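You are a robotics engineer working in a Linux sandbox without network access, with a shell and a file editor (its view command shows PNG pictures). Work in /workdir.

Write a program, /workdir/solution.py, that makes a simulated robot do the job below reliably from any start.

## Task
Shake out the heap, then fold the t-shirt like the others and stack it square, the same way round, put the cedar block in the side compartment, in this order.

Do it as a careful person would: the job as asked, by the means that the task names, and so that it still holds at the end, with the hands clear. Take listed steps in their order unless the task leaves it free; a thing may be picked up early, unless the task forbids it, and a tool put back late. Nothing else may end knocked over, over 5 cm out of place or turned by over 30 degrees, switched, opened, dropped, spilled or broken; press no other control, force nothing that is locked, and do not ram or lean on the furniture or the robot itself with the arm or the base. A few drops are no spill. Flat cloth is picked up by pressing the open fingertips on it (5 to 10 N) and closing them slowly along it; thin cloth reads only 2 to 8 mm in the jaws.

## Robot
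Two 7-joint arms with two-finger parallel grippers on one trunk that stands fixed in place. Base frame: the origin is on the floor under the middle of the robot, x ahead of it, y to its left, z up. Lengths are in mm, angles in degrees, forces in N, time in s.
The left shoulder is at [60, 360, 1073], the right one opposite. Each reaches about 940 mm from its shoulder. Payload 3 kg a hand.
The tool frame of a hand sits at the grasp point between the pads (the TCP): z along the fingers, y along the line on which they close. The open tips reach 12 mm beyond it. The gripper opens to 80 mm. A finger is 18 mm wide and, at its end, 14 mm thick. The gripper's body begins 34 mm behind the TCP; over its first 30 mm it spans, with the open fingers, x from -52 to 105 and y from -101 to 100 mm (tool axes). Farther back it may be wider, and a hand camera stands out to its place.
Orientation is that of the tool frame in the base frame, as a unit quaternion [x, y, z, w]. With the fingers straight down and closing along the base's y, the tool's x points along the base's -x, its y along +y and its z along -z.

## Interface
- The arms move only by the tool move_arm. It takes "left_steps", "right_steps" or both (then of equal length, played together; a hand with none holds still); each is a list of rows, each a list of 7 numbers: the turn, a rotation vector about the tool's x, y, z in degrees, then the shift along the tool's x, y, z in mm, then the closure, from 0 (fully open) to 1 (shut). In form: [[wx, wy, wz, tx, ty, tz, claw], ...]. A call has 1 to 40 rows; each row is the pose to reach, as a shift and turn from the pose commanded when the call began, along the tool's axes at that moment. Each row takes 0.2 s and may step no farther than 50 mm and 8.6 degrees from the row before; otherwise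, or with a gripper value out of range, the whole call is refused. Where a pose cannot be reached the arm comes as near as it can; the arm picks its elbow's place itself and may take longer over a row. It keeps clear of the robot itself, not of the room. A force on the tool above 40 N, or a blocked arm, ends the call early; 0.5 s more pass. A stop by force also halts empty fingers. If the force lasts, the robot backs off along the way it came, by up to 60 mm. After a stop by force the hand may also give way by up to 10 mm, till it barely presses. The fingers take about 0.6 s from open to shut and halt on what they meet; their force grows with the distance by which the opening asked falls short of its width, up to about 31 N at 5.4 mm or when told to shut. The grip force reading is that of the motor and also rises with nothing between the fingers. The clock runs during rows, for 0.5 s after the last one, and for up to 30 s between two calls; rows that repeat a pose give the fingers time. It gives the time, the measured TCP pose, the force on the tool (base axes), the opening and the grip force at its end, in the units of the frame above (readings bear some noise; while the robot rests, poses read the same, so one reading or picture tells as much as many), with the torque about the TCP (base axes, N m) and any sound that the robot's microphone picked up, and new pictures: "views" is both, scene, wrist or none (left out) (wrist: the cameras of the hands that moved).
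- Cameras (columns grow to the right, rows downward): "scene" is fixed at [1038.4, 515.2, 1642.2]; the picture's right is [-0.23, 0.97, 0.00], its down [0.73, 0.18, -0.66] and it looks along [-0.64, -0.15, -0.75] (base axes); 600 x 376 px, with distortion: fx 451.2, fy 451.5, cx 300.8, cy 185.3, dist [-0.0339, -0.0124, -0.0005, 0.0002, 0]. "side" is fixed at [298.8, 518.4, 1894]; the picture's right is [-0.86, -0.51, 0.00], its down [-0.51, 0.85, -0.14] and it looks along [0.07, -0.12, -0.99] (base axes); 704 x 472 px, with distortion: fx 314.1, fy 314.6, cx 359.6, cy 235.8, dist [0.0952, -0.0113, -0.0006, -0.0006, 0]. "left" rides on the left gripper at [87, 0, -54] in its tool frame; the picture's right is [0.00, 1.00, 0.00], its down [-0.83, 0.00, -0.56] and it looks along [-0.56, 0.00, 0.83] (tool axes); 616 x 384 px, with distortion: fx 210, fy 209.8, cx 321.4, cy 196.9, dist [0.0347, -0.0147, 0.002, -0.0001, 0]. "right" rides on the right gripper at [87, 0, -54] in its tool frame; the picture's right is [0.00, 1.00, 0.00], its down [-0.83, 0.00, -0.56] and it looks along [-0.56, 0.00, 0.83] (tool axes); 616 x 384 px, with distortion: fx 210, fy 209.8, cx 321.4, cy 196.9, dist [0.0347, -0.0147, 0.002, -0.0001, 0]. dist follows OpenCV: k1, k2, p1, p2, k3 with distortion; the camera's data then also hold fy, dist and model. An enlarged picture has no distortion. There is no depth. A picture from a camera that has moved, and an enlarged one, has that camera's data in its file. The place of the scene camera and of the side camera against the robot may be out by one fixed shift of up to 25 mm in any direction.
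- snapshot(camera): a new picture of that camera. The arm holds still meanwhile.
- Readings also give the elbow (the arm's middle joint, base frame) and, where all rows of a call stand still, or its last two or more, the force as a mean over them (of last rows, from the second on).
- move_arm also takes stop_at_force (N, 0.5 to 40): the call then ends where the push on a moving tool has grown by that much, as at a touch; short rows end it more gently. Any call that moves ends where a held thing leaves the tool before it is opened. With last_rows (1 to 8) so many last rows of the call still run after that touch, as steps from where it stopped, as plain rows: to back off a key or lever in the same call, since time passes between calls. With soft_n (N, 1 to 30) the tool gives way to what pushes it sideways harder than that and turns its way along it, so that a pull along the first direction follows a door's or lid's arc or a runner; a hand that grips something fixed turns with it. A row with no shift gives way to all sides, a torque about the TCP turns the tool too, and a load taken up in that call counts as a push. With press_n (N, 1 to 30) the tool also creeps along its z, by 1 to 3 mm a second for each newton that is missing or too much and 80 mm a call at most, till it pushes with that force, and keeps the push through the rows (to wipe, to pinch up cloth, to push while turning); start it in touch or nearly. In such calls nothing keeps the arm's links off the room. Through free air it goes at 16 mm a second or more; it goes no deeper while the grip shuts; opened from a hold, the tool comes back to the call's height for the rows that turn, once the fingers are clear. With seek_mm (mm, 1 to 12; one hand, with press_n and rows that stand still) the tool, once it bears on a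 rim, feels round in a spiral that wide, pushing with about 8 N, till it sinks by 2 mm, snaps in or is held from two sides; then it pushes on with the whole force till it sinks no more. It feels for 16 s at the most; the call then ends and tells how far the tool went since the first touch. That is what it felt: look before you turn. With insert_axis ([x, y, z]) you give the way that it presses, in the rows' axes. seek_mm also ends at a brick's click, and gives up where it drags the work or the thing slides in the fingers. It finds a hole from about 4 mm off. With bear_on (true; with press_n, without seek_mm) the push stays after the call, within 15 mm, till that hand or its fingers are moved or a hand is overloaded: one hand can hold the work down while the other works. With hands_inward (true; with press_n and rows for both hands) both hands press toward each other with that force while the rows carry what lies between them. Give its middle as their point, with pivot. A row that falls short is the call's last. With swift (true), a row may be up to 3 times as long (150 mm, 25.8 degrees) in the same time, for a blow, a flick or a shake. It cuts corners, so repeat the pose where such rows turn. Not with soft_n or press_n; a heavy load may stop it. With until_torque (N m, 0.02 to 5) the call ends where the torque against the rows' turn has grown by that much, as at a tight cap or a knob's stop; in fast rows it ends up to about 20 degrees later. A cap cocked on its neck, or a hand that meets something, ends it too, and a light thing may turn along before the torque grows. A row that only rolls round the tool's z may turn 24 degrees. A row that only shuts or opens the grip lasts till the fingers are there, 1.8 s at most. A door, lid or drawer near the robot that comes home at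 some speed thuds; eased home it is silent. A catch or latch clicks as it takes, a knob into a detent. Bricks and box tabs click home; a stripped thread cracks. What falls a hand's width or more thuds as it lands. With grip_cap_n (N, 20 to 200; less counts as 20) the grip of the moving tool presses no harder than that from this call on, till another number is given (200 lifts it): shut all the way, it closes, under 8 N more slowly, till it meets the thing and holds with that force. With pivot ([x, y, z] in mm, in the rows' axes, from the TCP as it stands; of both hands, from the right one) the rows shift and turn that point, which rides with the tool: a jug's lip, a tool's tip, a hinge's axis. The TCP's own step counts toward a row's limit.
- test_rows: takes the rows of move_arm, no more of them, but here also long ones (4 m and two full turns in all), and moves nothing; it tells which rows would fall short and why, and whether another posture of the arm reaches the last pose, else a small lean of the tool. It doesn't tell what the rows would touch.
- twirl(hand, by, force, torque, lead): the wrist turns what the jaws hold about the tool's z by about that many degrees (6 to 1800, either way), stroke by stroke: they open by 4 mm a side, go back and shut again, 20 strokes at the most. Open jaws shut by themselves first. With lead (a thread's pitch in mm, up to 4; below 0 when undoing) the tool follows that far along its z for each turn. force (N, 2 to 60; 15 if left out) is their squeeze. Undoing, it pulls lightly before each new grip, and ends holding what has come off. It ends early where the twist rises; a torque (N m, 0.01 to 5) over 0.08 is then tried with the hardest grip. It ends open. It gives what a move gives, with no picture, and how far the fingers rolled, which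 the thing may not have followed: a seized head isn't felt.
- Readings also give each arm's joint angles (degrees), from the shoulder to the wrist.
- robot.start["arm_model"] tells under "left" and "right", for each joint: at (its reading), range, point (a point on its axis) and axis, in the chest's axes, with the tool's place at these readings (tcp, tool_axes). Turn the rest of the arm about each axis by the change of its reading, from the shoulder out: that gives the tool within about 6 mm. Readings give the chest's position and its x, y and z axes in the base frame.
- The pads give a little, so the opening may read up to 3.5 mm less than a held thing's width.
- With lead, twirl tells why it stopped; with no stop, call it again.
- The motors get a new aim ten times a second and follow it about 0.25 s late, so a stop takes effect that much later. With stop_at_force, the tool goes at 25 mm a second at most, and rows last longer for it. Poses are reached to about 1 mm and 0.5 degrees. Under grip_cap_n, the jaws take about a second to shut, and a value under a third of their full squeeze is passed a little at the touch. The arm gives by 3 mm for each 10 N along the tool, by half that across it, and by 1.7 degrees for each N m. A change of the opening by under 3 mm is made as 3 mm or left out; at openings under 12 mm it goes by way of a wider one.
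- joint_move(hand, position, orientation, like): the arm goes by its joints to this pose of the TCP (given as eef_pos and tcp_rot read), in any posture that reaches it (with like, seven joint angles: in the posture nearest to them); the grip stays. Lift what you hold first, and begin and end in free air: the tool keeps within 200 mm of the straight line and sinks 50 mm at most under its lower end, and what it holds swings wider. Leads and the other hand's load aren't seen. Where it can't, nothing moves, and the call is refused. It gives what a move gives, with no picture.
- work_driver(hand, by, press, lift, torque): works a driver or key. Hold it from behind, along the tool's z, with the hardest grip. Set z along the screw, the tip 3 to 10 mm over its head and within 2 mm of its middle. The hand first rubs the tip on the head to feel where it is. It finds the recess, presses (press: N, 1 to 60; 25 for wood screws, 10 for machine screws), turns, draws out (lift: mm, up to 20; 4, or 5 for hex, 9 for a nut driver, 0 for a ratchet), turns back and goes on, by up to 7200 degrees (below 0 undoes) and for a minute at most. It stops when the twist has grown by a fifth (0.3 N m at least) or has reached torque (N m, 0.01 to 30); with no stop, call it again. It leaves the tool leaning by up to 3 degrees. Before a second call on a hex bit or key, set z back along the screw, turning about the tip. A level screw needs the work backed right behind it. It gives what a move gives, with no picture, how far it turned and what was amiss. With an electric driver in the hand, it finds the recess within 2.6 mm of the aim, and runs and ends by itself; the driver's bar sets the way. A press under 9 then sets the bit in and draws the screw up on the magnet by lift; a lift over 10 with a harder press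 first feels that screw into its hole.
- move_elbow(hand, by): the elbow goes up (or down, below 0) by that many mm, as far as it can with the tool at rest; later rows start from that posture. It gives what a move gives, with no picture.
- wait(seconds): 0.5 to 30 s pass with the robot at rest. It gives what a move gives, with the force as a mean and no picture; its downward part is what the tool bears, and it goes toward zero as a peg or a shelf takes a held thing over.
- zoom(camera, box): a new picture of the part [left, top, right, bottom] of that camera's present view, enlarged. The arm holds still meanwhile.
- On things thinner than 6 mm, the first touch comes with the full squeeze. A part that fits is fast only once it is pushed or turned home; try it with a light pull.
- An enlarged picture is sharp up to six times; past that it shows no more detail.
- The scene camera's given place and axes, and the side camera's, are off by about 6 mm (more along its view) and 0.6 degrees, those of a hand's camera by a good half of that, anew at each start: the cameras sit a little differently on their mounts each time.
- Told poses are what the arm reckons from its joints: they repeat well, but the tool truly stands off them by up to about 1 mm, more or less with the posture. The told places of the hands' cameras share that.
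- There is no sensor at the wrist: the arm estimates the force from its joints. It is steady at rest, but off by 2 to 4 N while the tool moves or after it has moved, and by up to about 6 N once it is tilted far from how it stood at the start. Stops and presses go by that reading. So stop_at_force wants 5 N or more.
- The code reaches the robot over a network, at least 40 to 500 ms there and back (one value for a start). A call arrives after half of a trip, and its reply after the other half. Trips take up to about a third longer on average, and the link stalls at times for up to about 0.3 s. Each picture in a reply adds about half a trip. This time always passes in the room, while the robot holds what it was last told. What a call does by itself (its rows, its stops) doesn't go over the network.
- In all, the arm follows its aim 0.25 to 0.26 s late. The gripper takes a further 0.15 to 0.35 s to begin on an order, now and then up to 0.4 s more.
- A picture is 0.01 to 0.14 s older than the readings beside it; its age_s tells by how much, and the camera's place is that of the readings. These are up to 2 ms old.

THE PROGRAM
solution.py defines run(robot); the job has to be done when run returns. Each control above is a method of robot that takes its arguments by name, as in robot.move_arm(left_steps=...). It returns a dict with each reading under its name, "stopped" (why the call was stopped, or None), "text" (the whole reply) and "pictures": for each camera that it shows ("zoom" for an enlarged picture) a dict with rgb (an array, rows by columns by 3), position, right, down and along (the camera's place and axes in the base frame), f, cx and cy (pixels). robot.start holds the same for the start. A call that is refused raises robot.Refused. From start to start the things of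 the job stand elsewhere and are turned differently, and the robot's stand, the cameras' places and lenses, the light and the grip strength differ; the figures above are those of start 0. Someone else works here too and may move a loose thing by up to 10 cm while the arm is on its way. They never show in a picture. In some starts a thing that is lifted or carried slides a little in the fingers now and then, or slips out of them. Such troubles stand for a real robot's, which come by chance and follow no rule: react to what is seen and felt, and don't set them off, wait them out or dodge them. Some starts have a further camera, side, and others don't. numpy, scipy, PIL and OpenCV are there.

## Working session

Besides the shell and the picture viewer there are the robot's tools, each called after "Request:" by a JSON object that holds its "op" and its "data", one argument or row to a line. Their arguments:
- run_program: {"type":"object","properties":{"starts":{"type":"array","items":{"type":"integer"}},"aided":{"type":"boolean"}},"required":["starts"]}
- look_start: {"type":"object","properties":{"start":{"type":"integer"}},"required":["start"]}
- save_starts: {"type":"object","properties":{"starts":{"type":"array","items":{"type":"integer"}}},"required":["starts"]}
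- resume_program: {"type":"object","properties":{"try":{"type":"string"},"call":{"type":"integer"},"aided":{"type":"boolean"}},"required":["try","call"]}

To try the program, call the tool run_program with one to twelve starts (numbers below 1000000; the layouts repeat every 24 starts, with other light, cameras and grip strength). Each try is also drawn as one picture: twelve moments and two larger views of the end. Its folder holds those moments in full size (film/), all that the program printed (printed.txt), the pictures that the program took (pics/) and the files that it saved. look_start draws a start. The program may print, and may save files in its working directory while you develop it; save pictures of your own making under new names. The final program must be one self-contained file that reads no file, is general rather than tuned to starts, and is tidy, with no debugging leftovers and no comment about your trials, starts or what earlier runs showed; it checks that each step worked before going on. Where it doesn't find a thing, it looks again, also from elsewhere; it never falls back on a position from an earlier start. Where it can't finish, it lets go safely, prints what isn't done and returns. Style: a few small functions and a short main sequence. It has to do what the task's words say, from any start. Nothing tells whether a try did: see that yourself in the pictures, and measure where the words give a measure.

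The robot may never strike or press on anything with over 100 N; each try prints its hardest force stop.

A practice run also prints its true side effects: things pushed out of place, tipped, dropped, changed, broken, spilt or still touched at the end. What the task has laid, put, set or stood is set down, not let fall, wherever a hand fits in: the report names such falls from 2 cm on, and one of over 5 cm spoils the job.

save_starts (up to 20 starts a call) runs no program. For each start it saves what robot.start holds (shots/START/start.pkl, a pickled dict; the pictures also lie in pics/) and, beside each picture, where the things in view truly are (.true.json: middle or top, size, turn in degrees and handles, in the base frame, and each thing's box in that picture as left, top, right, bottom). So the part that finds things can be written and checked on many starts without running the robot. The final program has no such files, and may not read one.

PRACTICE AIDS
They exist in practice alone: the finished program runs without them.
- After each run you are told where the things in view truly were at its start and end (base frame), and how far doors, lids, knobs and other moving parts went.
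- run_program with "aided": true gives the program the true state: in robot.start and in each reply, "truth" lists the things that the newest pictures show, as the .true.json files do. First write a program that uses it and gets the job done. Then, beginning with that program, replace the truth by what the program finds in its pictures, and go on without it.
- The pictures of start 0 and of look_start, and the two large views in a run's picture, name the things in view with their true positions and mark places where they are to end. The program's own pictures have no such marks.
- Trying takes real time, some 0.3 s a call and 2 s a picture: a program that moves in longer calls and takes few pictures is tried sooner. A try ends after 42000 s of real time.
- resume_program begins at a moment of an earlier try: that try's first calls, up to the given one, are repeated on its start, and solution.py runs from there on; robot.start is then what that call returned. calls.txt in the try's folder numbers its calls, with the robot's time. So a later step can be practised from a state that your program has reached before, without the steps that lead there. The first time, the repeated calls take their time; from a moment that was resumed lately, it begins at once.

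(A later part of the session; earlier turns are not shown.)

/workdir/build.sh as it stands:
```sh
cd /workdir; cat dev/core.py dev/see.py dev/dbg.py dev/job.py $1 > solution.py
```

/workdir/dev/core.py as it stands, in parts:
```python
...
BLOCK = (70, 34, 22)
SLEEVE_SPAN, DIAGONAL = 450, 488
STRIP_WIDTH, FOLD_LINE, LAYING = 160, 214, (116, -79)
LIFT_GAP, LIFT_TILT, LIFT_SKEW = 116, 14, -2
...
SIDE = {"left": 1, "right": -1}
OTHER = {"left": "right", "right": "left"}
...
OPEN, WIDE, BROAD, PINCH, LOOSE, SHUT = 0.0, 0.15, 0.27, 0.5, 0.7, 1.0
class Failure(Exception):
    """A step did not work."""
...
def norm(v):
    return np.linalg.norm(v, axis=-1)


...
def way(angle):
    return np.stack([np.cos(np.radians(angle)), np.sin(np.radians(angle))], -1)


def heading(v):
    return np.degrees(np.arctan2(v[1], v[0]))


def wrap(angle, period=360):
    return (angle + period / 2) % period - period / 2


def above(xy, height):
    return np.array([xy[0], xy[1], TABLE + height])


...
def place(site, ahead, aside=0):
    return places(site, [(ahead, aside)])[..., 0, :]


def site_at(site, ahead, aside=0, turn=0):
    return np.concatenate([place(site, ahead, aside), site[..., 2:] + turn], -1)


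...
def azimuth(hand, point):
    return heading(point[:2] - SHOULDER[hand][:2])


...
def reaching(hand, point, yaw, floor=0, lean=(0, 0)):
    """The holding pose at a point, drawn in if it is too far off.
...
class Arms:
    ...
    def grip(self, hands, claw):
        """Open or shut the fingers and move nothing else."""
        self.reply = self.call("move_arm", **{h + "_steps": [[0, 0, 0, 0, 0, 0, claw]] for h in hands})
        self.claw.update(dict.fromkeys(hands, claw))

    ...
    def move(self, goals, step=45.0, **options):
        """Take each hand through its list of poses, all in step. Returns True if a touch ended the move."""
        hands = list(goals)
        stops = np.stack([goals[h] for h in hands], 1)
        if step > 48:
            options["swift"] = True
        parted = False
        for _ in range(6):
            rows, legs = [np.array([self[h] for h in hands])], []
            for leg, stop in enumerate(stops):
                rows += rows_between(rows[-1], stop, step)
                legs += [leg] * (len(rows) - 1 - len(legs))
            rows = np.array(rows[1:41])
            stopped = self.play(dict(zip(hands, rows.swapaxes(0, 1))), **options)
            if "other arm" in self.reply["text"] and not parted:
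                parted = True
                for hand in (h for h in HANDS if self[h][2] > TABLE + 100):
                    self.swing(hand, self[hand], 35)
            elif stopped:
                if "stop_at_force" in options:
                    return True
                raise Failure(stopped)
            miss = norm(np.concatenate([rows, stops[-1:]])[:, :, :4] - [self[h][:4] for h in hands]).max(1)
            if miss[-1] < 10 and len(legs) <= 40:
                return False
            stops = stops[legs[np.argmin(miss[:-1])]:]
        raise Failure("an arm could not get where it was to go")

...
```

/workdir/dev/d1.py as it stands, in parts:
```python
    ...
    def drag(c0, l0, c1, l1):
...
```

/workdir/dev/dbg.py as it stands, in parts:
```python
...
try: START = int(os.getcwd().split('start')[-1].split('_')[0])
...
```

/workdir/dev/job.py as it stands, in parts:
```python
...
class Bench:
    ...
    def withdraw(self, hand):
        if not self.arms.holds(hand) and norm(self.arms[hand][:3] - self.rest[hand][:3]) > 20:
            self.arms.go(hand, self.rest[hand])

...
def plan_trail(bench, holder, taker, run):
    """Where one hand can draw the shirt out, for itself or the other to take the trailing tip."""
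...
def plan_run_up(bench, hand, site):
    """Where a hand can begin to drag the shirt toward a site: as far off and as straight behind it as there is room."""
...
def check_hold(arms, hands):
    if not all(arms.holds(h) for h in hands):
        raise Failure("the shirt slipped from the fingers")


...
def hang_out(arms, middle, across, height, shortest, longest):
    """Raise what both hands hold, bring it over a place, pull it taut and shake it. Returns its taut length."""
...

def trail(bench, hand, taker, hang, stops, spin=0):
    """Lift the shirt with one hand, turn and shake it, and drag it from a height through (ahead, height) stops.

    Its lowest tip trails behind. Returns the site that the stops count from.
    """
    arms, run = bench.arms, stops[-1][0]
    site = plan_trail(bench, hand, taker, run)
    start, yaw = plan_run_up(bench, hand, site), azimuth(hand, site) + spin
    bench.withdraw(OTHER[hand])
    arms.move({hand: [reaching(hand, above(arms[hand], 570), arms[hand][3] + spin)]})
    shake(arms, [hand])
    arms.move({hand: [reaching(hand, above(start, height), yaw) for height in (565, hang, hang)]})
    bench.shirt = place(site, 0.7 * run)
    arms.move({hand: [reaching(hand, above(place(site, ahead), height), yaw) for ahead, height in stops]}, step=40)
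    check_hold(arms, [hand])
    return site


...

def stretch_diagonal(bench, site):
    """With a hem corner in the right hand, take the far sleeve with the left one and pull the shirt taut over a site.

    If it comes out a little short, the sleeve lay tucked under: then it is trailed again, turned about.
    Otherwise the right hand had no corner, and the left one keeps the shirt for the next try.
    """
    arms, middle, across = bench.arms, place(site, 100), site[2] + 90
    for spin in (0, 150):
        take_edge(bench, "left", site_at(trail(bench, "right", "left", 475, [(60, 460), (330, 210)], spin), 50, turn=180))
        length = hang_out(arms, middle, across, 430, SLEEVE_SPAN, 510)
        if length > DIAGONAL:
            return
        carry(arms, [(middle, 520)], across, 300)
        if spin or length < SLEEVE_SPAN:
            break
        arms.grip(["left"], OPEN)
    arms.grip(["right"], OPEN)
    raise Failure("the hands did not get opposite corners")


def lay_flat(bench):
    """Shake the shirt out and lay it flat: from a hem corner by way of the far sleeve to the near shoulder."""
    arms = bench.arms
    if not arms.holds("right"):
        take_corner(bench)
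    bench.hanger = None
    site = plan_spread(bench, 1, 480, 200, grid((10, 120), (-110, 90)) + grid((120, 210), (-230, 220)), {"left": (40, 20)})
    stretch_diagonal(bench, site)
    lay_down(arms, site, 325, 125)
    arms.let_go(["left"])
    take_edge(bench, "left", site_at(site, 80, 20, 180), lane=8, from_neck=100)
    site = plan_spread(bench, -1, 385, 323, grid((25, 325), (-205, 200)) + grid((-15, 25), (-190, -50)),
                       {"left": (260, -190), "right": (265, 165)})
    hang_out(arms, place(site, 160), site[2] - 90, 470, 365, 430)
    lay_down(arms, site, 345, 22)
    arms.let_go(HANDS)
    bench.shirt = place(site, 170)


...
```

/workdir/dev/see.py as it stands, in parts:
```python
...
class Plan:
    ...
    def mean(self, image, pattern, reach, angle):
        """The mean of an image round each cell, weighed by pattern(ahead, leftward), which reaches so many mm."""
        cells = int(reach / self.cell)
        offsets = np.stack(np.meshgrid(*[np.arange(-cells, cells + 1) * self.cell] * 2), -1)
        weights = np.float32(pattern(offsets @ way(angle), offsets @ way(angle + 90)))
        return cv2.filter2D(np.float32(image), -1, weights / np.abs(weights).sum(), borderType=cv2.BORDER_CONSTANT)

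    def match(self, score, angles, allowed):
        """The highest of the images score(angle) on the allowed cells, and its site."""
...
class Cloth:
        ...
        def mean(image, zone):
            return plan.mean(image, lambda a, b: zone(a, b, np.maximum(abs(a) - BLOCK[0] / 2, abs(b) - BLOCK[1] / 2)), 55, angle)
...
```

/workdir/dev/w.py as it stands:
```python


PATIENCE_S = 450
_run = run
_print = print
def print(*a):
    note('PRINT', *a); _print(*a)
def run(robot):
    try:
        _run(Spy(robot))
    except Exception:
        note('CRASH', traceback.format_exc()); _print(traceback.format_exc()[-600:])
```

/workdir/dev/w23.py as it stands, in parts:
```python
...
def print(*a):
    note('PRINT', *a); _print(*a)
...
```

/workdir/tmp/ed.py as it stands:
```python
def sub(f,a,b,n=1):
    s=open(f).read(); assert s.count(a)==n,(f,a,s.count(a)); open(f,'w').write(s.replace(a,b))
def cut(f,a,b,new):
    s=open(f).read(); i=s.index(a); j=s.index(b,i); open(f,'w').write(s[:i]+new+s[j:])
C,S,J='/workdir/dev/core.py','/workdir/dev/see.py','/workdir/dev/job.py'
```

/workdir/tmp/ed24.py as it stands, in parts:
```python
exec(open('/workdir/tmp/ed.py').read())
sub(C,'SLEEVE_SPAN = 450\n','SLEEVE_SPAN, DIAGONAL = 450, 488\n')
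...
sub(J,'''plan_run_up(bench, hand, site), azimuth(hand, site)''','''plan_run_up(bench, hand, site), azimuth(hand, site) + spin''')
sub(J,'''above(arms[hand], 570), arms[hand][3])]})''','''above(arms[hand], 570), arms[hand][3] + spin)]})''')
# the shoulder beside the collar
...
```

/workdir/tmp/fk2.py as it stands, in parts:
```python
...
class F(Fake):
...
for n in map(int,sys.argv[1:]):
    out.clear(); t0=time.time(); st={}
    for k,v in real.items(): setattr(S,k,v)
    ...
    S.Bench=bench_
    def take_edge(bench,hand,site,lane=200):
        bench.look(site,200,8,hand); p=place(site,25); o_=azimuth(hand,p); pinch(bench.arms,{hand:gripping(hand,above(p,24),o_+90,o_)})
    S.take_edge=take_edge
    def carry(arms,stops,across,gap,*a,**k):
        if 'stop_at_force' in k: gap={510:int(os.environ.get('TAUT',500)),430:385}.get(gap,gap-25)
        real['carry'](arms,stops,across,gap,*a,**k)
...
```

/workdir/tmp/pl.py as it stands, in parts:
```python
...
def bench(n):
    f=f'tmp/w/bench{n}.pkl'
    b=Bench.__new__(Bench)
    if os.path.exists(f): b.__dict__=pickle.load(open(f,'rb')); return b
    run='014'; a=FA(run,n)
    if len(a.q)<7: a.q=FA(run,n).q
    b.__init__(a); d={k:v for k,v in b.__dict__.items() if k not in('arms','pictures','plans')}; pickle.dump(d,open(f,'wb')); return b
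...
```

View /workdir/tmp/a.png

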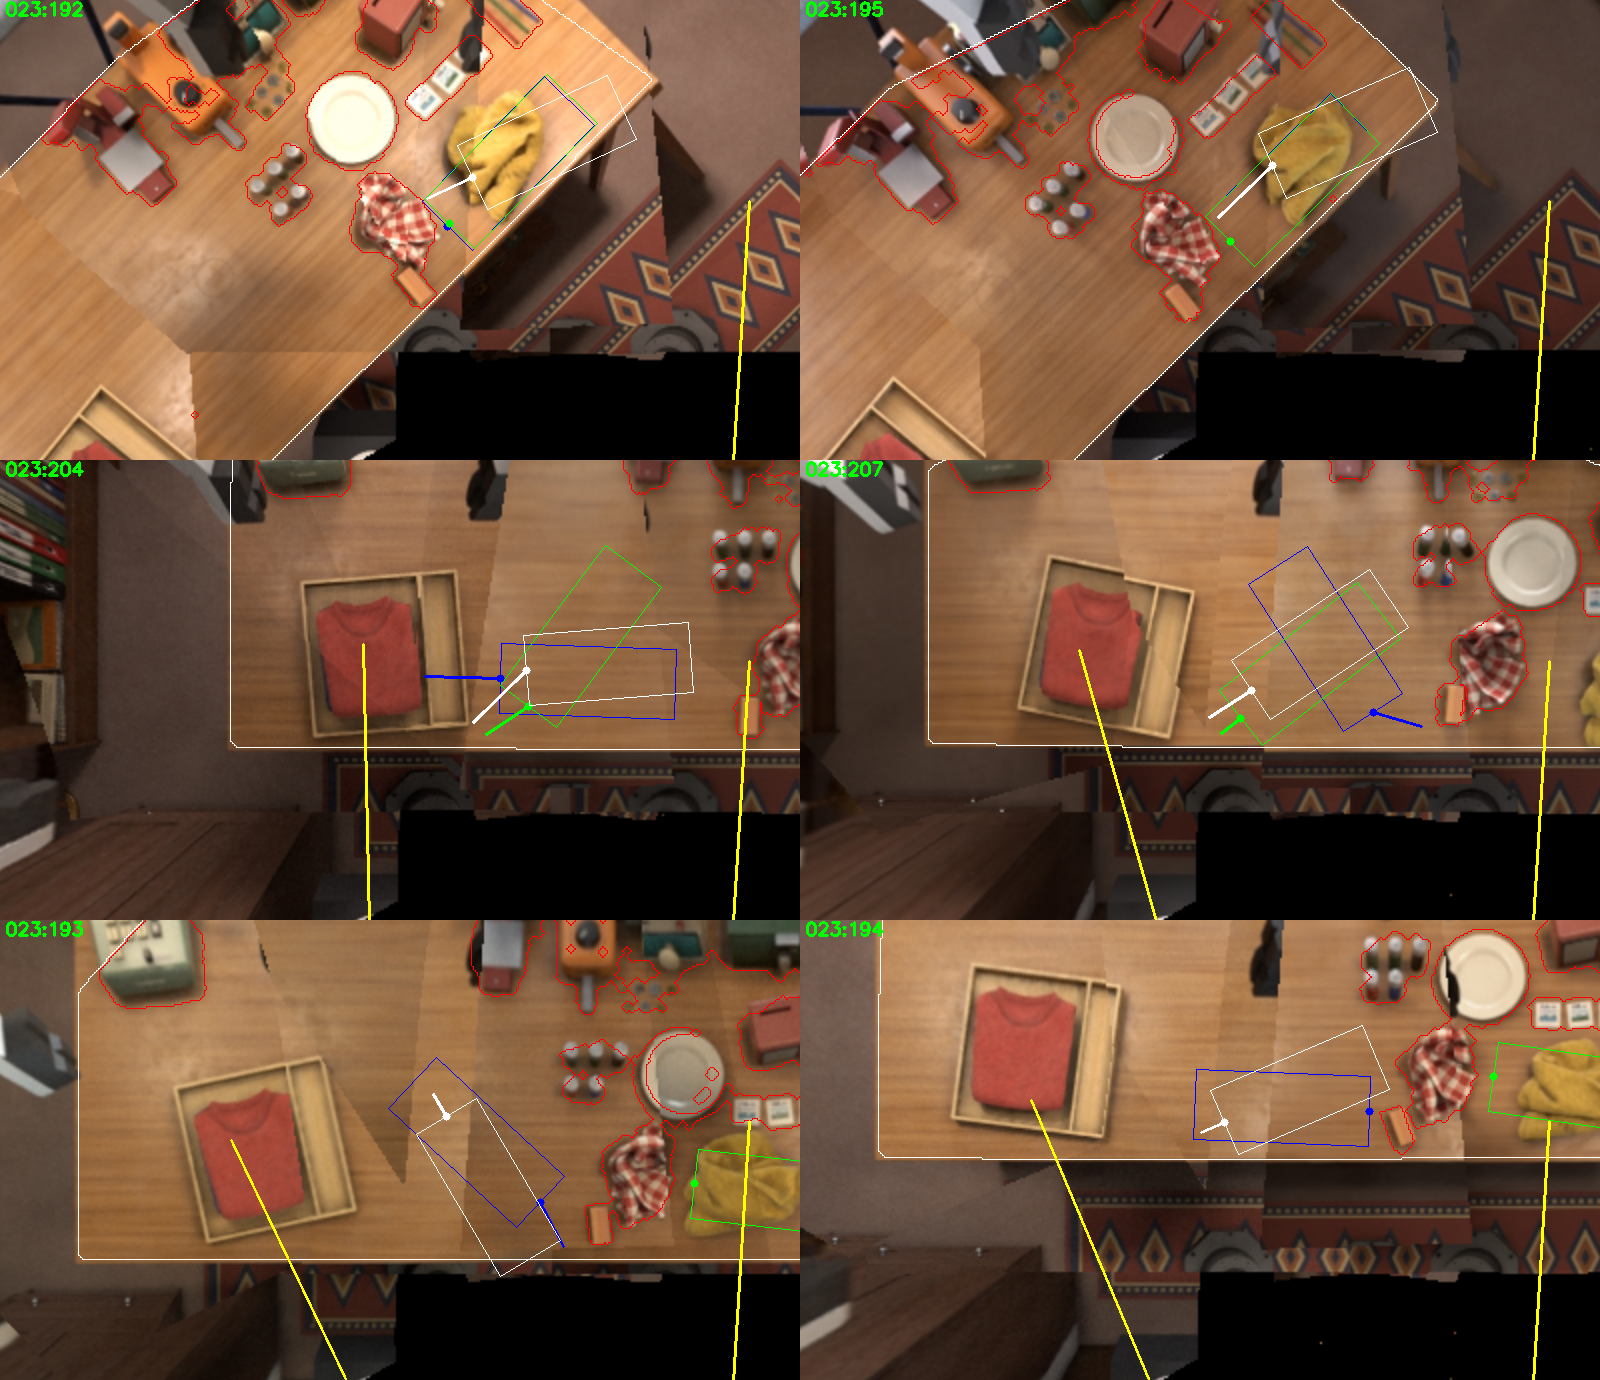

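```bash
cd /workdir && cat > tmp/h4.py <<'EOF'
import sys,re,glob,numpy as np
exec(open('/workdir/dev/core.py').read())
def truth(l):
    m=re.search(r'\[\[.*\]\] \[.*?\]',l)
    if m: return np.array(re.findall(r'-?\d+',m[0]),float).reshape(5,3)
def hands(l): return {h:(np.array(p.split(),float),float(o),np.array(j.split(),float)) for h,p,o,j in re.findall(r'([LR])\[(.*?)\].*? o([\d.]+) j\[(.*?)\]',l)}
NM=['H0','H1','S2','S3','N']; out=[]
for run in sys.argv[1:]:
  for d in sorted(glob.glob(f'runs/{run}_start*')):
    n=d.split('start')[1]; L=open(d+'/log.txt').read().split('\n'); first=True
    for i,l in enumerate(L):
        if not l.startswith('tip right'): continue
        T0=truth(L[i-1]); 
        if T0 is None: continue
        j=next((j for j in range(i+1,len(L)) if L[j].startswith(('tip','AGAIN'))),None)
        if j is None or not L[j].startswith('tip left'): continue
        seg=L[i:j]; k=next((k for k,x in enumerate(seg) if x.startswith('site')),None)
        if k is None: continue
        site=np.array(re.findall(r'-?[\d.]+',seg[k].split(']')[0]),float)
        p,o,jj=[hands(x)['R'] for x in seg[:k] if 'R' in hands(x)][-1]; yaw0=azimuth('right',p)-jj[6]
        st=[(truth(seg[m-1]),hands(x)['R']) for m,x in enumerate(seg) if m>k and 'R' in hands(x) and truth(seg[m-1]) is not None]
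        hi=[s for s in st if s[1][0][2]>1240]
        if len(hi)<2: continue
        T,(p1,_,j1)=hi[1]; dd=norm(T-p1); c=int(np.argmin(dd))
        if c>1 or dd[c]>40: continue
        far=2 if c==0 else 3; yaw1=azimuth('right',p1)-j1[6]
        T2,(p2,_,j2)=hi[-1]; yaw2=azimuth('right',p2)-j2[6]
        body=heading(T0[[2,3,4]].mean(0)[:2]-p[:2]); side=np.sign(np.cross(way(body),(T0[1-c]-p)[:2]))
        off=(T[far]-T[4])[:2]; off2=(T2[far]-T2[4])[:2]
        pick=np.array(re.findall(r'-?[\d.]+',L[j])[:2],float); T3=truth(L[j-1])
        ta=next((x.split()[2] for x in L[j:] if x.startswith('taut')),'')
        phi=wrap(yaw2-yaw0+body-site[2])
        out.append((phi,f'{run}:{n:>3} {NM[c]} body/jaw {wrap(body-yaw0):5.0f} other hem {side:2.0f} | sleeve-neck vs body {wrap(heading(off)-yaw1+yaw0-body):5.0f} {norm(off):3.0f} | phi {phi:5.0f} off/drag {wrap(heading(off2)-site[2]):5.0f} {norm(off2):3.0f} | pick-sleeve {norm(pick-T3[far][:2]):3.0f} taut {ta}'))
for _,s in sorted(out): print(s)
EOF
python3 tmp/h4.py 018 019 023 2>&1 | grep -v Deprec | grep -v np.cross | tail -90
```

```text
023:193 H0 body/jaw    -8 other hem -1 | sleeve-neck vs body  -108  77 | phi  -177 off/drag    58  67 | pick-sleeve  71 taut 510
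019:168 H1 body/jaw   117 other hem  1 | sleeve-neck vs body   135 100 | phi  -143 off/drag   -18  86 | pick-sleeve 144 taut 453
019:177 H0 body/jaw  -107 other hem  1 | sleeve-neck vs body   173 120 | phi   -11 off/drag  -131  90 | pick-sleeve  11 taut 509
019:178 H0 body/jaw  -112 other hem  1 | sleeve-neck vs body  -143 115 | phi    -9 off/drag  -144 111 | pick-sleeve  14 taut 508
018:153 H0 body/jaw  -104 other hem  1 | sleeve-neck vs body   153 104 | phi    -9 off/drag   153 109 | pick-sleeve  11 taut 508
023:203 H0 body/jaw  -124 other hem -1 | sleeve-neck vs body   -16 108 | phi    -8 off/drag   -21 150 | pick-sleeve 175 taut 485
023:197 H0 body/jaw  -101 other hem  1 | sleeve-neck vs body    74  91 | phi    -7 off/drag    89  81 | pick-sleeve  19 taut 498
019:178 H0 body/jaw  -106 other hem -1 | sleeve-neck vs body    69  52 | phi    -3 off/drag    46  46 | pick-sleeve  69 taut 456
023:204 H1 body/jaw  -117 other hem -1 | sleeve-neck vs body   -50 175 | phi    -0 off/drag   -37 165 | pick-sleeve 164 taut 485
019:172 H0 body/jaw  -110 other hem  1 | sleeve-neck vs body   -50  68 | phi     2 off/drag   -40  72 | pick-sleeve  38 taut 429
018:157 H0 body/jaw  -125 other hem  1 | sleeve-neck vs body   128 114 | phi     3 off/drag   140 108 | pick-sleeve  10 taut 500
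023:205 H0 body/jaw  -125 other hem -1 | sleeve-neck vs body  -105  96 | phi     5 off/drag  -105  78 | pick-sleeve  41 taut 483
023:200 H0 body/jaw  -119 other hem  1 | sleeve-neck vs body   107 124 | phi     5 off/drag   138 126 | pick-sleeve  11 taut 509
019:181 H0 body/jaw  -122 other hem  1 | sleeve-neck vs body   123 124 | phi     6 off/drag   139 121 | pick-sleeve   7 taut 486
019:176 H0 body/jaw  -117 other hem -1 | sleeve-neck vs body   131 137 | phi     8 off/drag   136 109 | pick-sleeve   5 taut 509
023:205 H0 body/jaw  -119 other hem  1 | sleeve-neck vs body    88 143 | phi    10 off/drag   134 141 | pick-sleeve  15 taut 509
019:183 H0 body/jaw   -84 other hem -1 | sleeve-neck vs body   152  65 | phi    12 off/drag   167  62 | pick-sleeve  13 taut 509
023:205 H0 body/jaw  -115 other hem -1 | sleeve-neck vs body   -27  67 | phi    13 off/drag   -13  64 | pick-sleeve  48 taut 
019:171 H0 body/jaw   -88 other hem  1 | sleeve-neck vs body    43 130 | phi    13 off/drag    64 125 | pick-sleeve  17 taut 508
019:172 H0 body/jaw   -98 other hem -1 | sleeve-neck vs body   174 135 | phi    17 off/drag   169 138 | pick-sleeve  13 taut 500
018:147 H0 body/jaw   -86 other hem -1 | sleeve-neck vs body   147  79 | phi    18 off/drag   164  81 | pick-sleeve  47 taut 494
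018:144 H0 body/jaw   -81 other hem -1 | sleeve-neck vs body  -161  53 | phi    19 off/drag  -138  55 | pick-sleeve  80 taut 400
018:146 H0 body/jaw   -86 other hem -1 | sleeve-neck vs body   136 115 | phi    20 off/drag  -148 124 | pick-sleeve  19 taut 510
019:176 H0 body/jaw  -105 other hem  1 | sleeve-neck vs body    53 103 | phi    20 off/drag    62 102 | pick-sleeve 121 taut 422
018:148 H0 body/jaw   -80 other hem  1 | sleeve-neck vs body   152 119 | phi    20 off/drag   174 104 | pick-sleeve  13 taut 498
019:183 H0 body/jaw   -74 other hem  1 | sleeve-neck vs body    92 124 | phi    22 off/drag   116 121 | pick-sleeve  14 taut 414
023:194 H0 body/jaw   -83 other hem -1 | sleeve-neck vs body   125  66 | phi    23 off/drag   171  62 | pick-sleeve  12 taut 508
023:206 H0 body/jaw   -92 other hem -1 | sleeve-neck vs body  -157 121 | phi    23 off/drag  -178 160 | pick-sleeve  20 taut 510
018:167 H0 body/jaw   -85 other hem  1 | sleeve-neck vs body   149 143 | phi    24 off/drag   133 145 | pick-sleeve  10 taut 510
023:195 H0 body/jaw   -72 other hem -1 | sleeve-neck vs body  -139  73 | phi    26 off/drag  -117  80 | pick-sleeve  17 taut 508
023:195 H0 body/jaw   -74 other hem  1 | sleeve-neck vs body    34 150 | phi    29 off/drag    62 150 | pick-sleeve  65 taut 508
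019:171 H0 body/jaw   -70 other hem -1 | sleeve-neck vs body    40 121 | phi    29 off/drag    85 122 | pick-sleeve  74 taut 500
019:170 H0 body/jaw   -76 other hem -1 | sleeve-neck vs body   124 135 | phi    30 off/drag   133 128 | pick-sleeve  10 taut 509
019:178 H0 body/jaw   -69 other hem -1 | sleeve-neck vs body    53  90 | phi    33 off/drag    61  90 | pick-sleeve  49 taut 480
019:172 H0 body/jaw   -75 other hem -1 | sleeve-neck vs body   158 110 | phi    35 off/drag  -155  91 | pick-sleeve  15 taut 494
018:159 H0 body/jaw   -61 other hem -1 | sleeve-neck vs body    64 106 | phi    35 off/drag    75 101 | pick-sleeve  54 taut 504
023:196 H0 body/jaw   -76 other hem  1 | sleeve-neck vs body   150  84 | phi    37 off/drag   120  74 | pick-sleeve  13 taut 509
023:207 H0 body/jaw   -58 other hem -1 | sleeve-neck vs body   103 117 | phi    41 off/drag   143 113 | pick-sleeve  11 taut 509
018:155 H0 body/jaw   -88 other hem -1 | sleeve-neck vs body   113  81 | phi    43 off/drag   175  79 | pick-sleeve   4 taut 496
023:203 H0 body/jaw   -53 other hem -1 | sleeve-neck vs body   138  83 | phi    63 off/drag  -151 114 | pick-sleeve   9 taut 508
019:179 H0 body/jaw   -64 other hem  1 | sleeve-neck vs body  -126  47 | phi    66 off/drag   -89  53 | pick-sleeve  15 taut 509
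019:179 H0 body/jaw   -58 other hem -1 | sleeve-neck vs body    64  53 | phi    74 off/drag   136  64 | pick-sleeve  15 taut 507
019:173 H1 body/jaw   -16 other hem  1 | sleeve-neck vs body   -51 159 | phi    80 off/drag    26 165 | pick-sleeve 119 taut 493
019:173 H0 body/jaw   -11 other hem  1 | sleeve-neck vs body   160  40 | phi    85 off/drag  -110  43 | pick-sleeve  46 taut 504
019:177 H1 body/jaw   -13 other hem  1 | sleeve-neck vs body  -149  59 | phi    85 off/drag   -60  61 | pick-sleeve 101 taut 476
018:145 H0 body/jaw   -92 other hem -1 | sleeve-neck vs body   146  88 | phi    93 off/drag  -123  99 | pick-sleeve  13 taut 510
018:159 H0 body/jaw    -4 other hem  1 | sleeve-neck vs body    84  40 | phi    96 off/drag   179  37 | pick-sleeve  52 taut 433
019:177 H1 body/jaw     1 other hem -1 | sleeve-neck vs body   -58 127 | phi    98 off/drag    45 134 | pick-sleeve  39 taut 483
019:170 H1 body/jaw    -4 other hem -1 | sleeve-neck vs body   -69 113 | phi   103 off/drag    41 122 | pick-sleeve  95 taut 387
019:169 H0 body/jaw   -82 other hem -1 | sleeve-neck vs body   109  95 | phi   104 off/drag  -170  91 | pick-sleeve  12 taut 509
023:193 H0 body/jaw   -83 other hem -1 | sleeve-neck vs body   123  73 | phi   104 off/drag  -151  77 | pick-sleeve  16 taut 510
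018:153 H1 body/jaw     8 other hem -1 | sleeve-neck vs body   -99  82 | phi   105 off/drag     6  85 | pick-sleeve 132 taut 428
018:153 H1 body/jaw    17 other hem -1 | sleeve-neck vs body  -153 102 | phi   113 off/drag   -42 109 | pick-sleeve 137 taut 474
019:170 H1 body/jaw     9 other hem -1 | sleeve-neck vs body   -88 124 | phi   115 off/drag     1 128 | pick-sleeve  70 taut 501
023:207 H0 body/jaw    19 other hem -1 | sleeve-neck vs body    85  21 | phi   118 off/drag  -152  30 | pick-sleeve  21 taut 509
019:170 H1 body/jaw    15 other hem  1 | sleeve-neck vs body  -143 144 | phi   121 off/drag   -18 153 | pick-sleeve  86 taut 480
019:169 H0 body/jaw   -69 other hem -1 | sleeve-neck vs body  -145  65 | phi   121 off/drag   -30  71 | pick-sleeve  16 taut 412
023:197 H0 body/jaw    38 other hem  1 | sleeve-neck vs body   -30 115 | phi   137 off/drag    94 115 | pick-sleeve  57 taut 469
018:148 H0 body/jaw    32 other hem  1 | sleeve-neck vs body   143 147 | phi   138 off/drag   -69 150 | pick-sleeve  60 taut 493
018:148 H0 body/jaw    34 other hem  1 | sleeve-neck vs body    75 138 | phi   140 off/drag  -157 131 | pick-sleeve  14 taut 492
019:169 H0 body/jaw   -49 other hem  1 | sleeve-neck vs body    65  80 | phi   140 off/drag  -125  80 | pick-sleeve  14 taut 509
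019:176 H1 body/jaw    20 other hem  1 | sleeve-neck vs body   156  77 | phi   145 off/drag   -62  80 | pick-sleeve  58 taut 467
023:194 H0 body/jaw    42 other hem  1 | sleeve-neck vs body   -38  24 | phi   151 off/drag   116  29 | pick-sleeve  97 taut 502
019:169 H0 body/jaw   -36 other hem  1 | sleeve-neck vs body  -110  50 | phi   156 off/drag    54  47 | pick-sleeve  64 taut 400
023:196 H0 body/jaw    44 other hem  1 | sleeve-neck vs body    87 105 | phi   159 off/drag   -93 103 | pick-sleeve  66 taut 505
023:206 H1 body/jaw    44 other hem  1 | sleeve-neck vs body   -81 166 | phi   160 off/drag    81 175 | pick-sleeve  28 taut 508
018:167 H0 body/jaw    50 other hem  1 | sleeve-neck vs body   -75  87 | phi   162 off/drag    89  96 | pick-sleeve  11 taut 509
```

```bash
cd /workdir && python3 - <<'EOF'
import re,glob,numpy as np
best=[]
for f in glob.glob('runs/0[12]*_start*/log.txt'):
    last={}
    for l in open(f):
        m=re.match(r'  #\d+ t=[\d.]+ \(\d+\) (\w+)',l)
        if not m: continue
        for h,j in re.findall(r'([LR])\[.*?j\[(.*?)\]',l):
            j=np.array(j.split(),float); y=j[6]-j[0]
            if h in last and m[1].isdigit(): best.append((abs(y-last[h]),m[1],f,l[:14]))
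            last[h]=y
print(sorted(best)[-6:])
EOF
```

```text
[(np.float64(154.0), '31', 'runs/023_start200/log.txt', '  #105 t=267.0'), (np.float64(156.0), '12', 'runs/012_start118/log.txt', '  #33 t=44.5 ('), (np.float64(160.0), '31', 'runs/022_start2/log.txt', '  #11 t=24.1 ('), (np.float64(160.0), '32', 'runs/023_start205/log.txt', '  #105 t=252.3'), (np.float64(164.0), '27', 'runs/013_start1/log.txt', '  #29 t=67.1 ('), (np.float64(164.0), '31', 'runs/022_start2/log.txt', '  #25 t=64.0 (')]
```

```bash
cd /workdir && cat > tmp/ed24b.py <<'EOF'
exec(open('/workdir/tmp/ed.py').read())
sub(C,'450, 488\n','450, 485\n')
sub(C,'''            rows = np.array(rows[1:41])
''','''            turned = np.maximum.accumulate(abs(np.array(rows[1:41]) - rows[0])[:, :, 3].max(1))
            rows = np.array(rows[1:41])[turned < 170]
''')
sub(C,'''if miss[-1] < 10 and len(legs) <= 40:''','''if miss[-1] < 10 and len(legs) == len(rows):''')
cut(J,'def trail(bench, hand','    bench.withdraw(OTHER[hand])\n    arms.move({hand: [reaching(hand, above(arms[hand], 570)','''def trail(bench, hand, taker, hang, stops, twist=None):
    """Lift the shirt with one hand, shake it, and drag it from a height through (ahead, height) stops.

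    Its lowest tip trails behind. `twist` is the hand's yaw against the drag. Returns the site that the stops count from.
    """
    arms, run = bench.arms, stops[-1][0]
    site = plan_trail(bench, hand, taker, run)
    start, yaw = plan_run_up(bench, hand, site), azimuth(hand, site)
    if twist is not None:
        yaw += wrap(site[2] + twist - yaw + 45 * SIDE[hand]) - 45 * SIDE[hand]
''')
sub(J,'arms[hand][3] + spin)]})','arms[hand][3])]})')
cut(J,'def stretch_diagonal(','def lay_flat(bench):','''def stretch_diagonal(bench, site):
    """With a hem corner in the right hand, take the far sleeve with the left one and pull the shirt taut over a site.

    The shirt is turned so that its sleeve trails. If it comes out a little short, the sleeve lay tucked under, and it
    is trailed the other way about. If that does not help, the left hand keeps the shirt for the next try.
    """
    arms, middle, across = bench.arms, place(site, 100), site[2] + 90
    twist = arms["right"][3] - heading(bench.shirt - arms["right"][:2])
    for turn, shortest in ((60, SLEEVE_SPAN), (240, DIAGONAL)):
        lane = trail(bench, "right", "left", 475, [(60, 460), (330, 210)], twist + turn)
        take_edge(bench, "left", site_at(lane, 50, turn=180))
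        length = hang_out(arms, middle, across, 430, SLEEVE_SPAN, 510)
        if length > DIAGONAL:
            return
        carry(arms, [(middle, 520)], across, 300)
        arms.grip(["left" if length > shortest else "right"], OPEN)
        check_hold(arms, ["right"])


''')
sub(J,'''        arms.grip(["left" if length > shortest else "right"], OPEN)
        check_hold(arms, ["right"])
''','''        if length <= shortest:
            arms.grip(["right"], OPEN)
            raise Failure("the hands did not get opposite corners")
        arms.grip(["left"], OPEN)
''')
EOF
python3 tmp/ed24b.py && sh build.sh dev/w.py && time python3 tmp/fk2.py 97 101 104 96 2>&1 | tail -70
```

```text
run-up 0 0 0
  [245  64 -27] 48 [56 99 99 48 81 99 62]
  [241  78 -53] 32 [35 42 99 32 32 99 81 99]
run-up 0 50 5
END Traceback (most recent call last):
  File "/workdir/solution.py", line 1316, in run
    step(bench)
    ~~~~^^^^^^^
  File "/workdir/solution.py", line 1195, in stack_shirt
    lay_flat(bench)
    ~~~~~~~~^^^^^^^
  File "/workdir/solution.py", line 1078, in lay_flat
    take_edge(bench, "left", site_at(site, 80, 20, 180), lane=8, from_neck=100)
    ~~~~~~~~~^^^^^^^^^^^^^^^^^^^^^^^^^^^^^^^^^^^^^^^^^^^^^^^^^^^^^^^^^^^^^^^^^^
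TypeError: take_edge() got an unexpected keyword argument 'from_neck'

PRINT The t-shirt is not folded and stacked neatly: take_edge() got an unexpected keyword argument 'from_neck'.
  [-279  169  -97] 40 [99 99 99 40 98 51 99 99]
run-up 0 0 0
route ('left', array([744.4, 509.9, 371. ]), 5)
The t-shirt is not folded and stacked neatly: take_edge() got an unexpected keyword argument 'from_neck'.
104 B sim 113 cpu 12 worst [ 704  310 -129    1]
bench [622.2 867.8 269. ] [612.5 898.5 360. ] [ 553.  -136.3] [460. 191. 170.]
  [-477  123   66] [ 128   73 -117] -11 [  0  32  68  99  99 -11  99  99  -6  26  99  99  99  99  41  99  96  99  34  39]
  [-285  146  -93] 47 [99 84 99 47 95 56 99 99]
run-up 0 0 0
  [250  86 -33] 44 [99 58 55 44 99 99 90]
  [-368  120  -92] 64 [99 68 99 64 76 99 99 99]
run-up 40 150 11
END Traceback (most recent call last):
  File "/workdir/solution.py", line 1316, in run
    step(bench)
    ~~~~^^^^^^^
  File "/workdir/solution.py", line 1195, in stack_shirt
    lay_flat(bench)
    ~~~~~~~~^^^^^^^
  File "/workdir/solution.py", line 1078, in lay_flat
    take_edge(bench, "left", site_at(site, 80, 20, 180), lane=8, from_neck=100)
    ~~~~~~~~~^^^^^^^^^^^^^^^^^^^^^^^^^^^^^^^^^^^^^^^^^^^^^^^^^^^^^^^^^^^^^^^^^^
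TypeError: take_edge() got an unexpected keyword argument 'from_neck'

PRINT The t-shirt is not folded and stacked neatly: take_edge() got an unexpected keyword argument 'from_neck'.
  [-285  146  -93] 47 [99 84 99 47 95 56 99 99]
run-up 0 0 0
route ('left', array([560.2, 752.8, 359. ]), 5)
The t-shirt is not folded and stacked neatly: take_edge() got an unexpected keyword argument 'from_neck'.
96 I sim 116 cpu 12 worst [ 705  310 -119   27]
bench [ 82.2 875.3 320.5] [ 54.5 887.6 412.4] [780.9 123.6] [509. 282.  40.]
  [-314   49   -5] [ 153  148 -151] -11 [  4 -11  20  74  99  99   8  99  99  23  99  99  99  99  99  23  23  22  16  36]
  [-227   92  -95] -4 [99  7 -4  5 41  1 99]
run-up 0 0 0
  [240 267 -62] 37 [99 37 69 42 99 87 99]
  [-336  116 -114] 57 [59 67 83 67 57 72 99 99]
run-up 0 100 10
END Traceback (most recent call last):
  File "/workdir/solution.py", line 1316, in run
    step(bench)
    ~~~~^^^^^^^
  File "/workdir/solution.py", line 1195, in stack_shirt
    lay_flat(bench)
    ~~~~~~~~^^^^^^^
  File "/workdir/solution.py", line 1078, in lay_flat
    take_edge(bench, "left", site_at(site, 80, 20, 180), lane=8, from_neck=100)
    ~~~~~~~~~^^^^^^^^^^^^^^^^^^^^^^^^^^^^^^^^^^^^^^^^^^^^^^^^^^^^^^^^^^^^^^^^^^
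TypeError: take_edge() got an unexpected keyword argument 'from_neck'

PRINT The t-shirt is not folded and stacked neatly: take_edge() got an unexpected keyword argument 'from_neck'.
  [-237   92  -95] -6 [97 32 -6 14 41  2 99 99]
run-up 0 0 0
route ('left', array([133.5, 755.3, 410.5]), 5)
real	0m48.360s
user	0m46.661s
sys	0m1.897s
```

```bash
cd /workdir && python3 tmp/ps.py 023:192 023:195 023:204 023:207 023:193 023:194 2>&1 | tail -30
```

```text
023:192 home [ 87.2 881.6 321. ] pile [ 60.6 894.1 413.1]
    site [ 664.4  123.4   43.7  383.2  495.9 -101.6] [  3 -11  22  72 266 262   8 191 121  19  12   9   5 237 154  22  39  31  10  41]
    site [ 380.8  496.8 -101.4] [ 21  14   8   5 240 151  23  37  30  10  41]
    strip [664 123  43] pile [379 526  -9]
023:195 home [101.5 897.9 320. ] pile [ 73.5 910.9 411.3]
    site [633.7 150.8  43.6 336.  529.2 -99.1] [  2 -10  29 107 211 236  25 180 123   4 134 224 230 263 133  33  -1  21  -3  27]
    site [ 337.8  528.3 -100.8] [  3 131 226 232 260 135  28  -3  25   0  25]
    strip [633 150  43] pile [335 559  -9]
023:204 home [693.3 334.8 274.5] pile [682.6 363.2 366.3]
    site [ 671.6 -122.4   66.3  593.6  334.6 -122.6] [ 69  52 157  58 173 144  93 300  50  77  69 117 124  84  77  99 224 198  58  57]
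    site [ 592.2  334.8 -122.8] [ 81  68 118 125  87  73  98 222 197  59  57]
    strip [ 671 -122   66] pile [600 363 -30]
023:207 home [703.3 485.5 258.5] pile [701.7 514.8 350.5]
    site [ 664.6   45.2   33.5  584.3  367.8 -122.4] [ 40  25 169  32 302 226  91 178 124  50  59  67  76  54  49 147 206 195  36  52]
    site [ 583.7  368.6 -122.3] [ 52  60  68  76  55  47 148 205 195  36  52]
    strip [664  45  33] pile [592 396 -30]
023:193 home [624.7 568.8 282.5] pile [610.  595.9 373.7]
    site [ 658.3  115.1   33.5  487.6  403.6 -112.7] [ 41  66 364  58 276 251  49 150 126  72 109 146 184  68  71 104 127  95  56  53]
    site [ 488.   403.4 -112.5] [ 71 108 146 183  70  72 105 128  95  56  54]
    strip [658 115  33] pile [491 433 -21]
023:194 home [811.4 623.6 262.5] pile [805.2 653.9 354.6]
    site [ 670.3   29.8   14.4  668.9  348.7 -126.2] [  8 -10  25  -4 250 192 144  40 159  14 137 235 170  28  15 124 242 178   0  52]
    site [ 669.4  348.3 -126.2] [ 13 136 235 170  28  16 124 241 178   0  52]
    strip [670  29  14] pile [678 377 -34]
```

View /workdir/tmp/a.png

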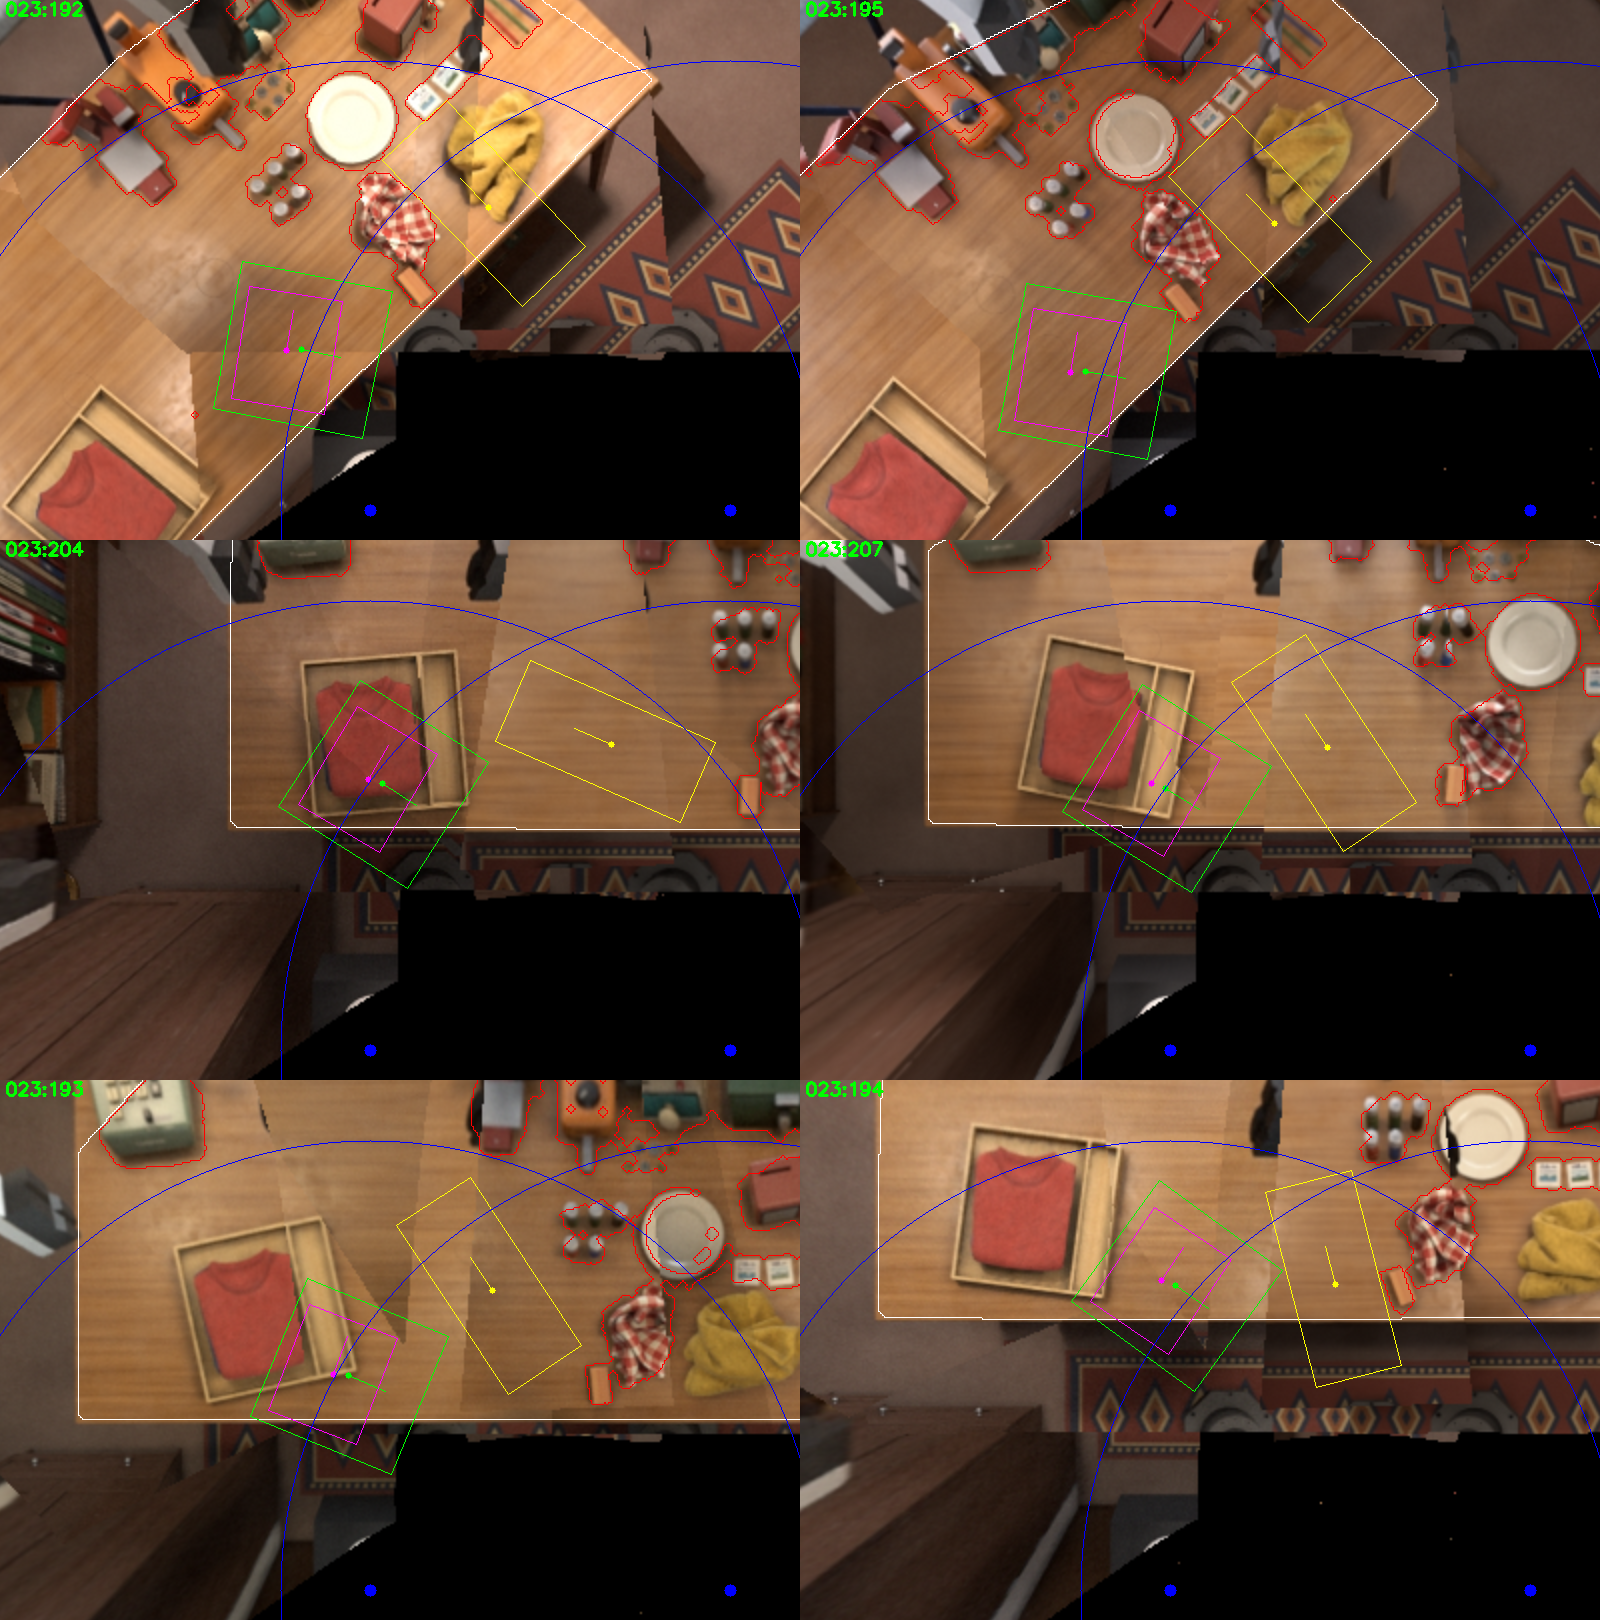

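```bash
cd /workdir && sed -i 's/def take_edge(bench,hand,site,lane=200):/def take_edge(bench,hand,site,lane=200,from_neck=0):/; s/bench.look(site,200,8,hand); p=place(site,25);/bench.look(site,200,8,hand); bench.shirt=place(site,-150); p=place(site,25);/; s/gap={510:int(os.environ.get(.TAUT.,500)),430:385}.get(gap,gap-25)/gap=(TA.pop(0) if len(TA)>1 else TA[0]) if gap==510 else {430:385}.get(gap,gap-25)/; s/out.clear(); t0=time.time(); st={}/out.clear(); t0=time.time(); st={}; TA=[int(x) for x in os.environ.get("TAUT","500").split(",")]/' tmp/fk2.py && (TAUT=470,470,420,420,470,500 python3 tmp/fk2.py 97 96 2>&1 | grep -v '^  \[\|run-up' | cut -c1-200 | tail -40 & python3 tmp/fk2.py 101 104 2>&1 | grep -v '^  \[\|run-up' | cut -c1-200 | tail -30; wait)
```

```text
101 C sim 217 cpu 15 worst [ 705  114 -153   32]
bench [781.2 635.2 281. ] [766.3 661.3 372.9] [ 700.7 -380.6] [614.  -50.5 170. ]
flat 0.8 [ 733.2  192.  -278. ]
neck [ 762.6  399.1 -278.1] [852.6 -32.9] 220 [-205.1   70.3] [83.1]
strip [668.9  87.1  15.9] neck [214.    0.1] 0 [[-89, -89, -89, -89, -89, -89, -89], [89, 89, 89, 89, 89, 88, 88]]
stack [-112.7  -94.2] [112.4  91.3] [225.1 185.5] misfit 4 bulge 2 [[-92, -92, -92, -92, -92], [89, 89, 89, 89, 90]]
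collar -1
route ('left', array([744.4, 509.9, 371. ]), 5)
104 B sim 222 cpu 14 worst [ 705  114 -129   90]
bench [622.2 867.8 269. ] [612.5 898.5 360. ] [ 553.  -136.3] [460. 191. 170.]
flat 0.8 [581.7 448.9  79.7]
neck [618.3 654.3  79.8] [691.8 219.3] 219 [-206.4   70.1] [83.8]
strip [ 522.8 -177.2   66.7] neck [214.   -0.2] -1 [[-89, -89, -89, -89, -89, -89, -89], [89, 89, 89, 89, 89, 89, 89]]
stack [-113.7  -94. ] [112.  92.] [225.6 186. ] misfit 3 bulge 2 [[-92, -92, -92, -92, -92], [90, 90, 90, 90, 90]]
collar -1
route ('left', array([560.2, 752.8, 359. ]), 5)
Beginning the shirt again: the hands did not get opposite corners.
Beginning the shirt again: the hands did not get opposite corners.
97 A sim 403 cpu 18 worst [ 716  114 -178   75]
bench [622.8 564.1 281.5] [609.1 591.4 373.1] [ 552.6 -376.9] [477.5 -96.   10. ]
AGAIN the hands did not get opposite corners ['  File "/workdir/solution.py", line 1075, in lay_flat', '    ~~~~~~~~~~~~~~~~^^^^^^^^^^^^^', '    raise Failure("the hands did not get opposite corners")
PRINT Beginning the shirt again: the hands did not get opposite corners.
AGAIN the hands did not get opposite corners ['  File "/workdir/solution.py", line 1075, in lay_flat', '    ~~~~~~~~~~~~~~~~^^^^^^^^^^^^^', '    raise Failure("the hands did not get opposite corners")
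PRINT Beginning the shirt again: the hands did not get opposite corners.
flat 0.8 [659.1 141.6  46.5]
neck [801.9 294.4  46.3] [ 625.7 -111.4] 220 [-206.    69.8] [70.7]
strip [658.8 116.7  34.5] neck [214.    0.2] 0 [[-88, -89, -89, -89, -89, -89, -89], [89, 89, 89, 89, 89, 89, 89]]
stack [-113.5  -93.9] [111.6  92.1] [225.1 186. ] misfit 4 bulge 2 [[-91, -92, -92, -92, -92], [89, 90, 90, 90, 90]]
collar -1
route ('left', array([587.2, 438.4, 371.5]), 5)
Beginning the shirt again: the hands did not get opposite corners.
Beginning the shirt again: the hands did not get opposite corners.
96 I sim 421 cpu 18 worst [ 710  114 -193   52]
bench [ 82.2 875.3 320.5] [ 54.5 887.6 412.4] [780.9 123.6] [509. 282.  40.]
AGAIN the hands did not get opposite corners ['  File "/workdir/solution.py", line 1075, in lay_flat', '    ~~~~~~~~~~~~~~~~^^^^^^^^^^^^^', '    raise Failure("the hands did not get opposite corners")
PRINT Beginning the shirt again: the hands did not get opposite corners.
AGAIN the hands did not get opposite corners ['  File "/workdir/solution.py", line 1075, in lay_flat', '    ~~~~~~~~~~~~~~~~^^^^^^^^^^^^^', '    raise Failure("the hands did not get opposite corners")
PRINT Beginning the shirt again: the hands did not get opposite corners.
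flat 0.8 [448.3 567.7  85.7]
neck [465.  776.3  85.8] [581.2 351. ] 185 [-206.5   36.2] [41.7]
strip [663.2 121.5  44.9] neck [214.   -0.5] 0 [[-89, -89, -89, -89, -89, -89, -89], [89, 88, 88, 89, 89, 88, 88]]
stack [-113.4  -93.9] [111.9  92.3] [225.4 186.2] misfit 4 bulge 2 [[-92, -92, -92, -92, -92], [90, 90, 90, 90, 90]]
collar -1
route ('left', array([133.5, 755.3, 410.5]), 5)
```

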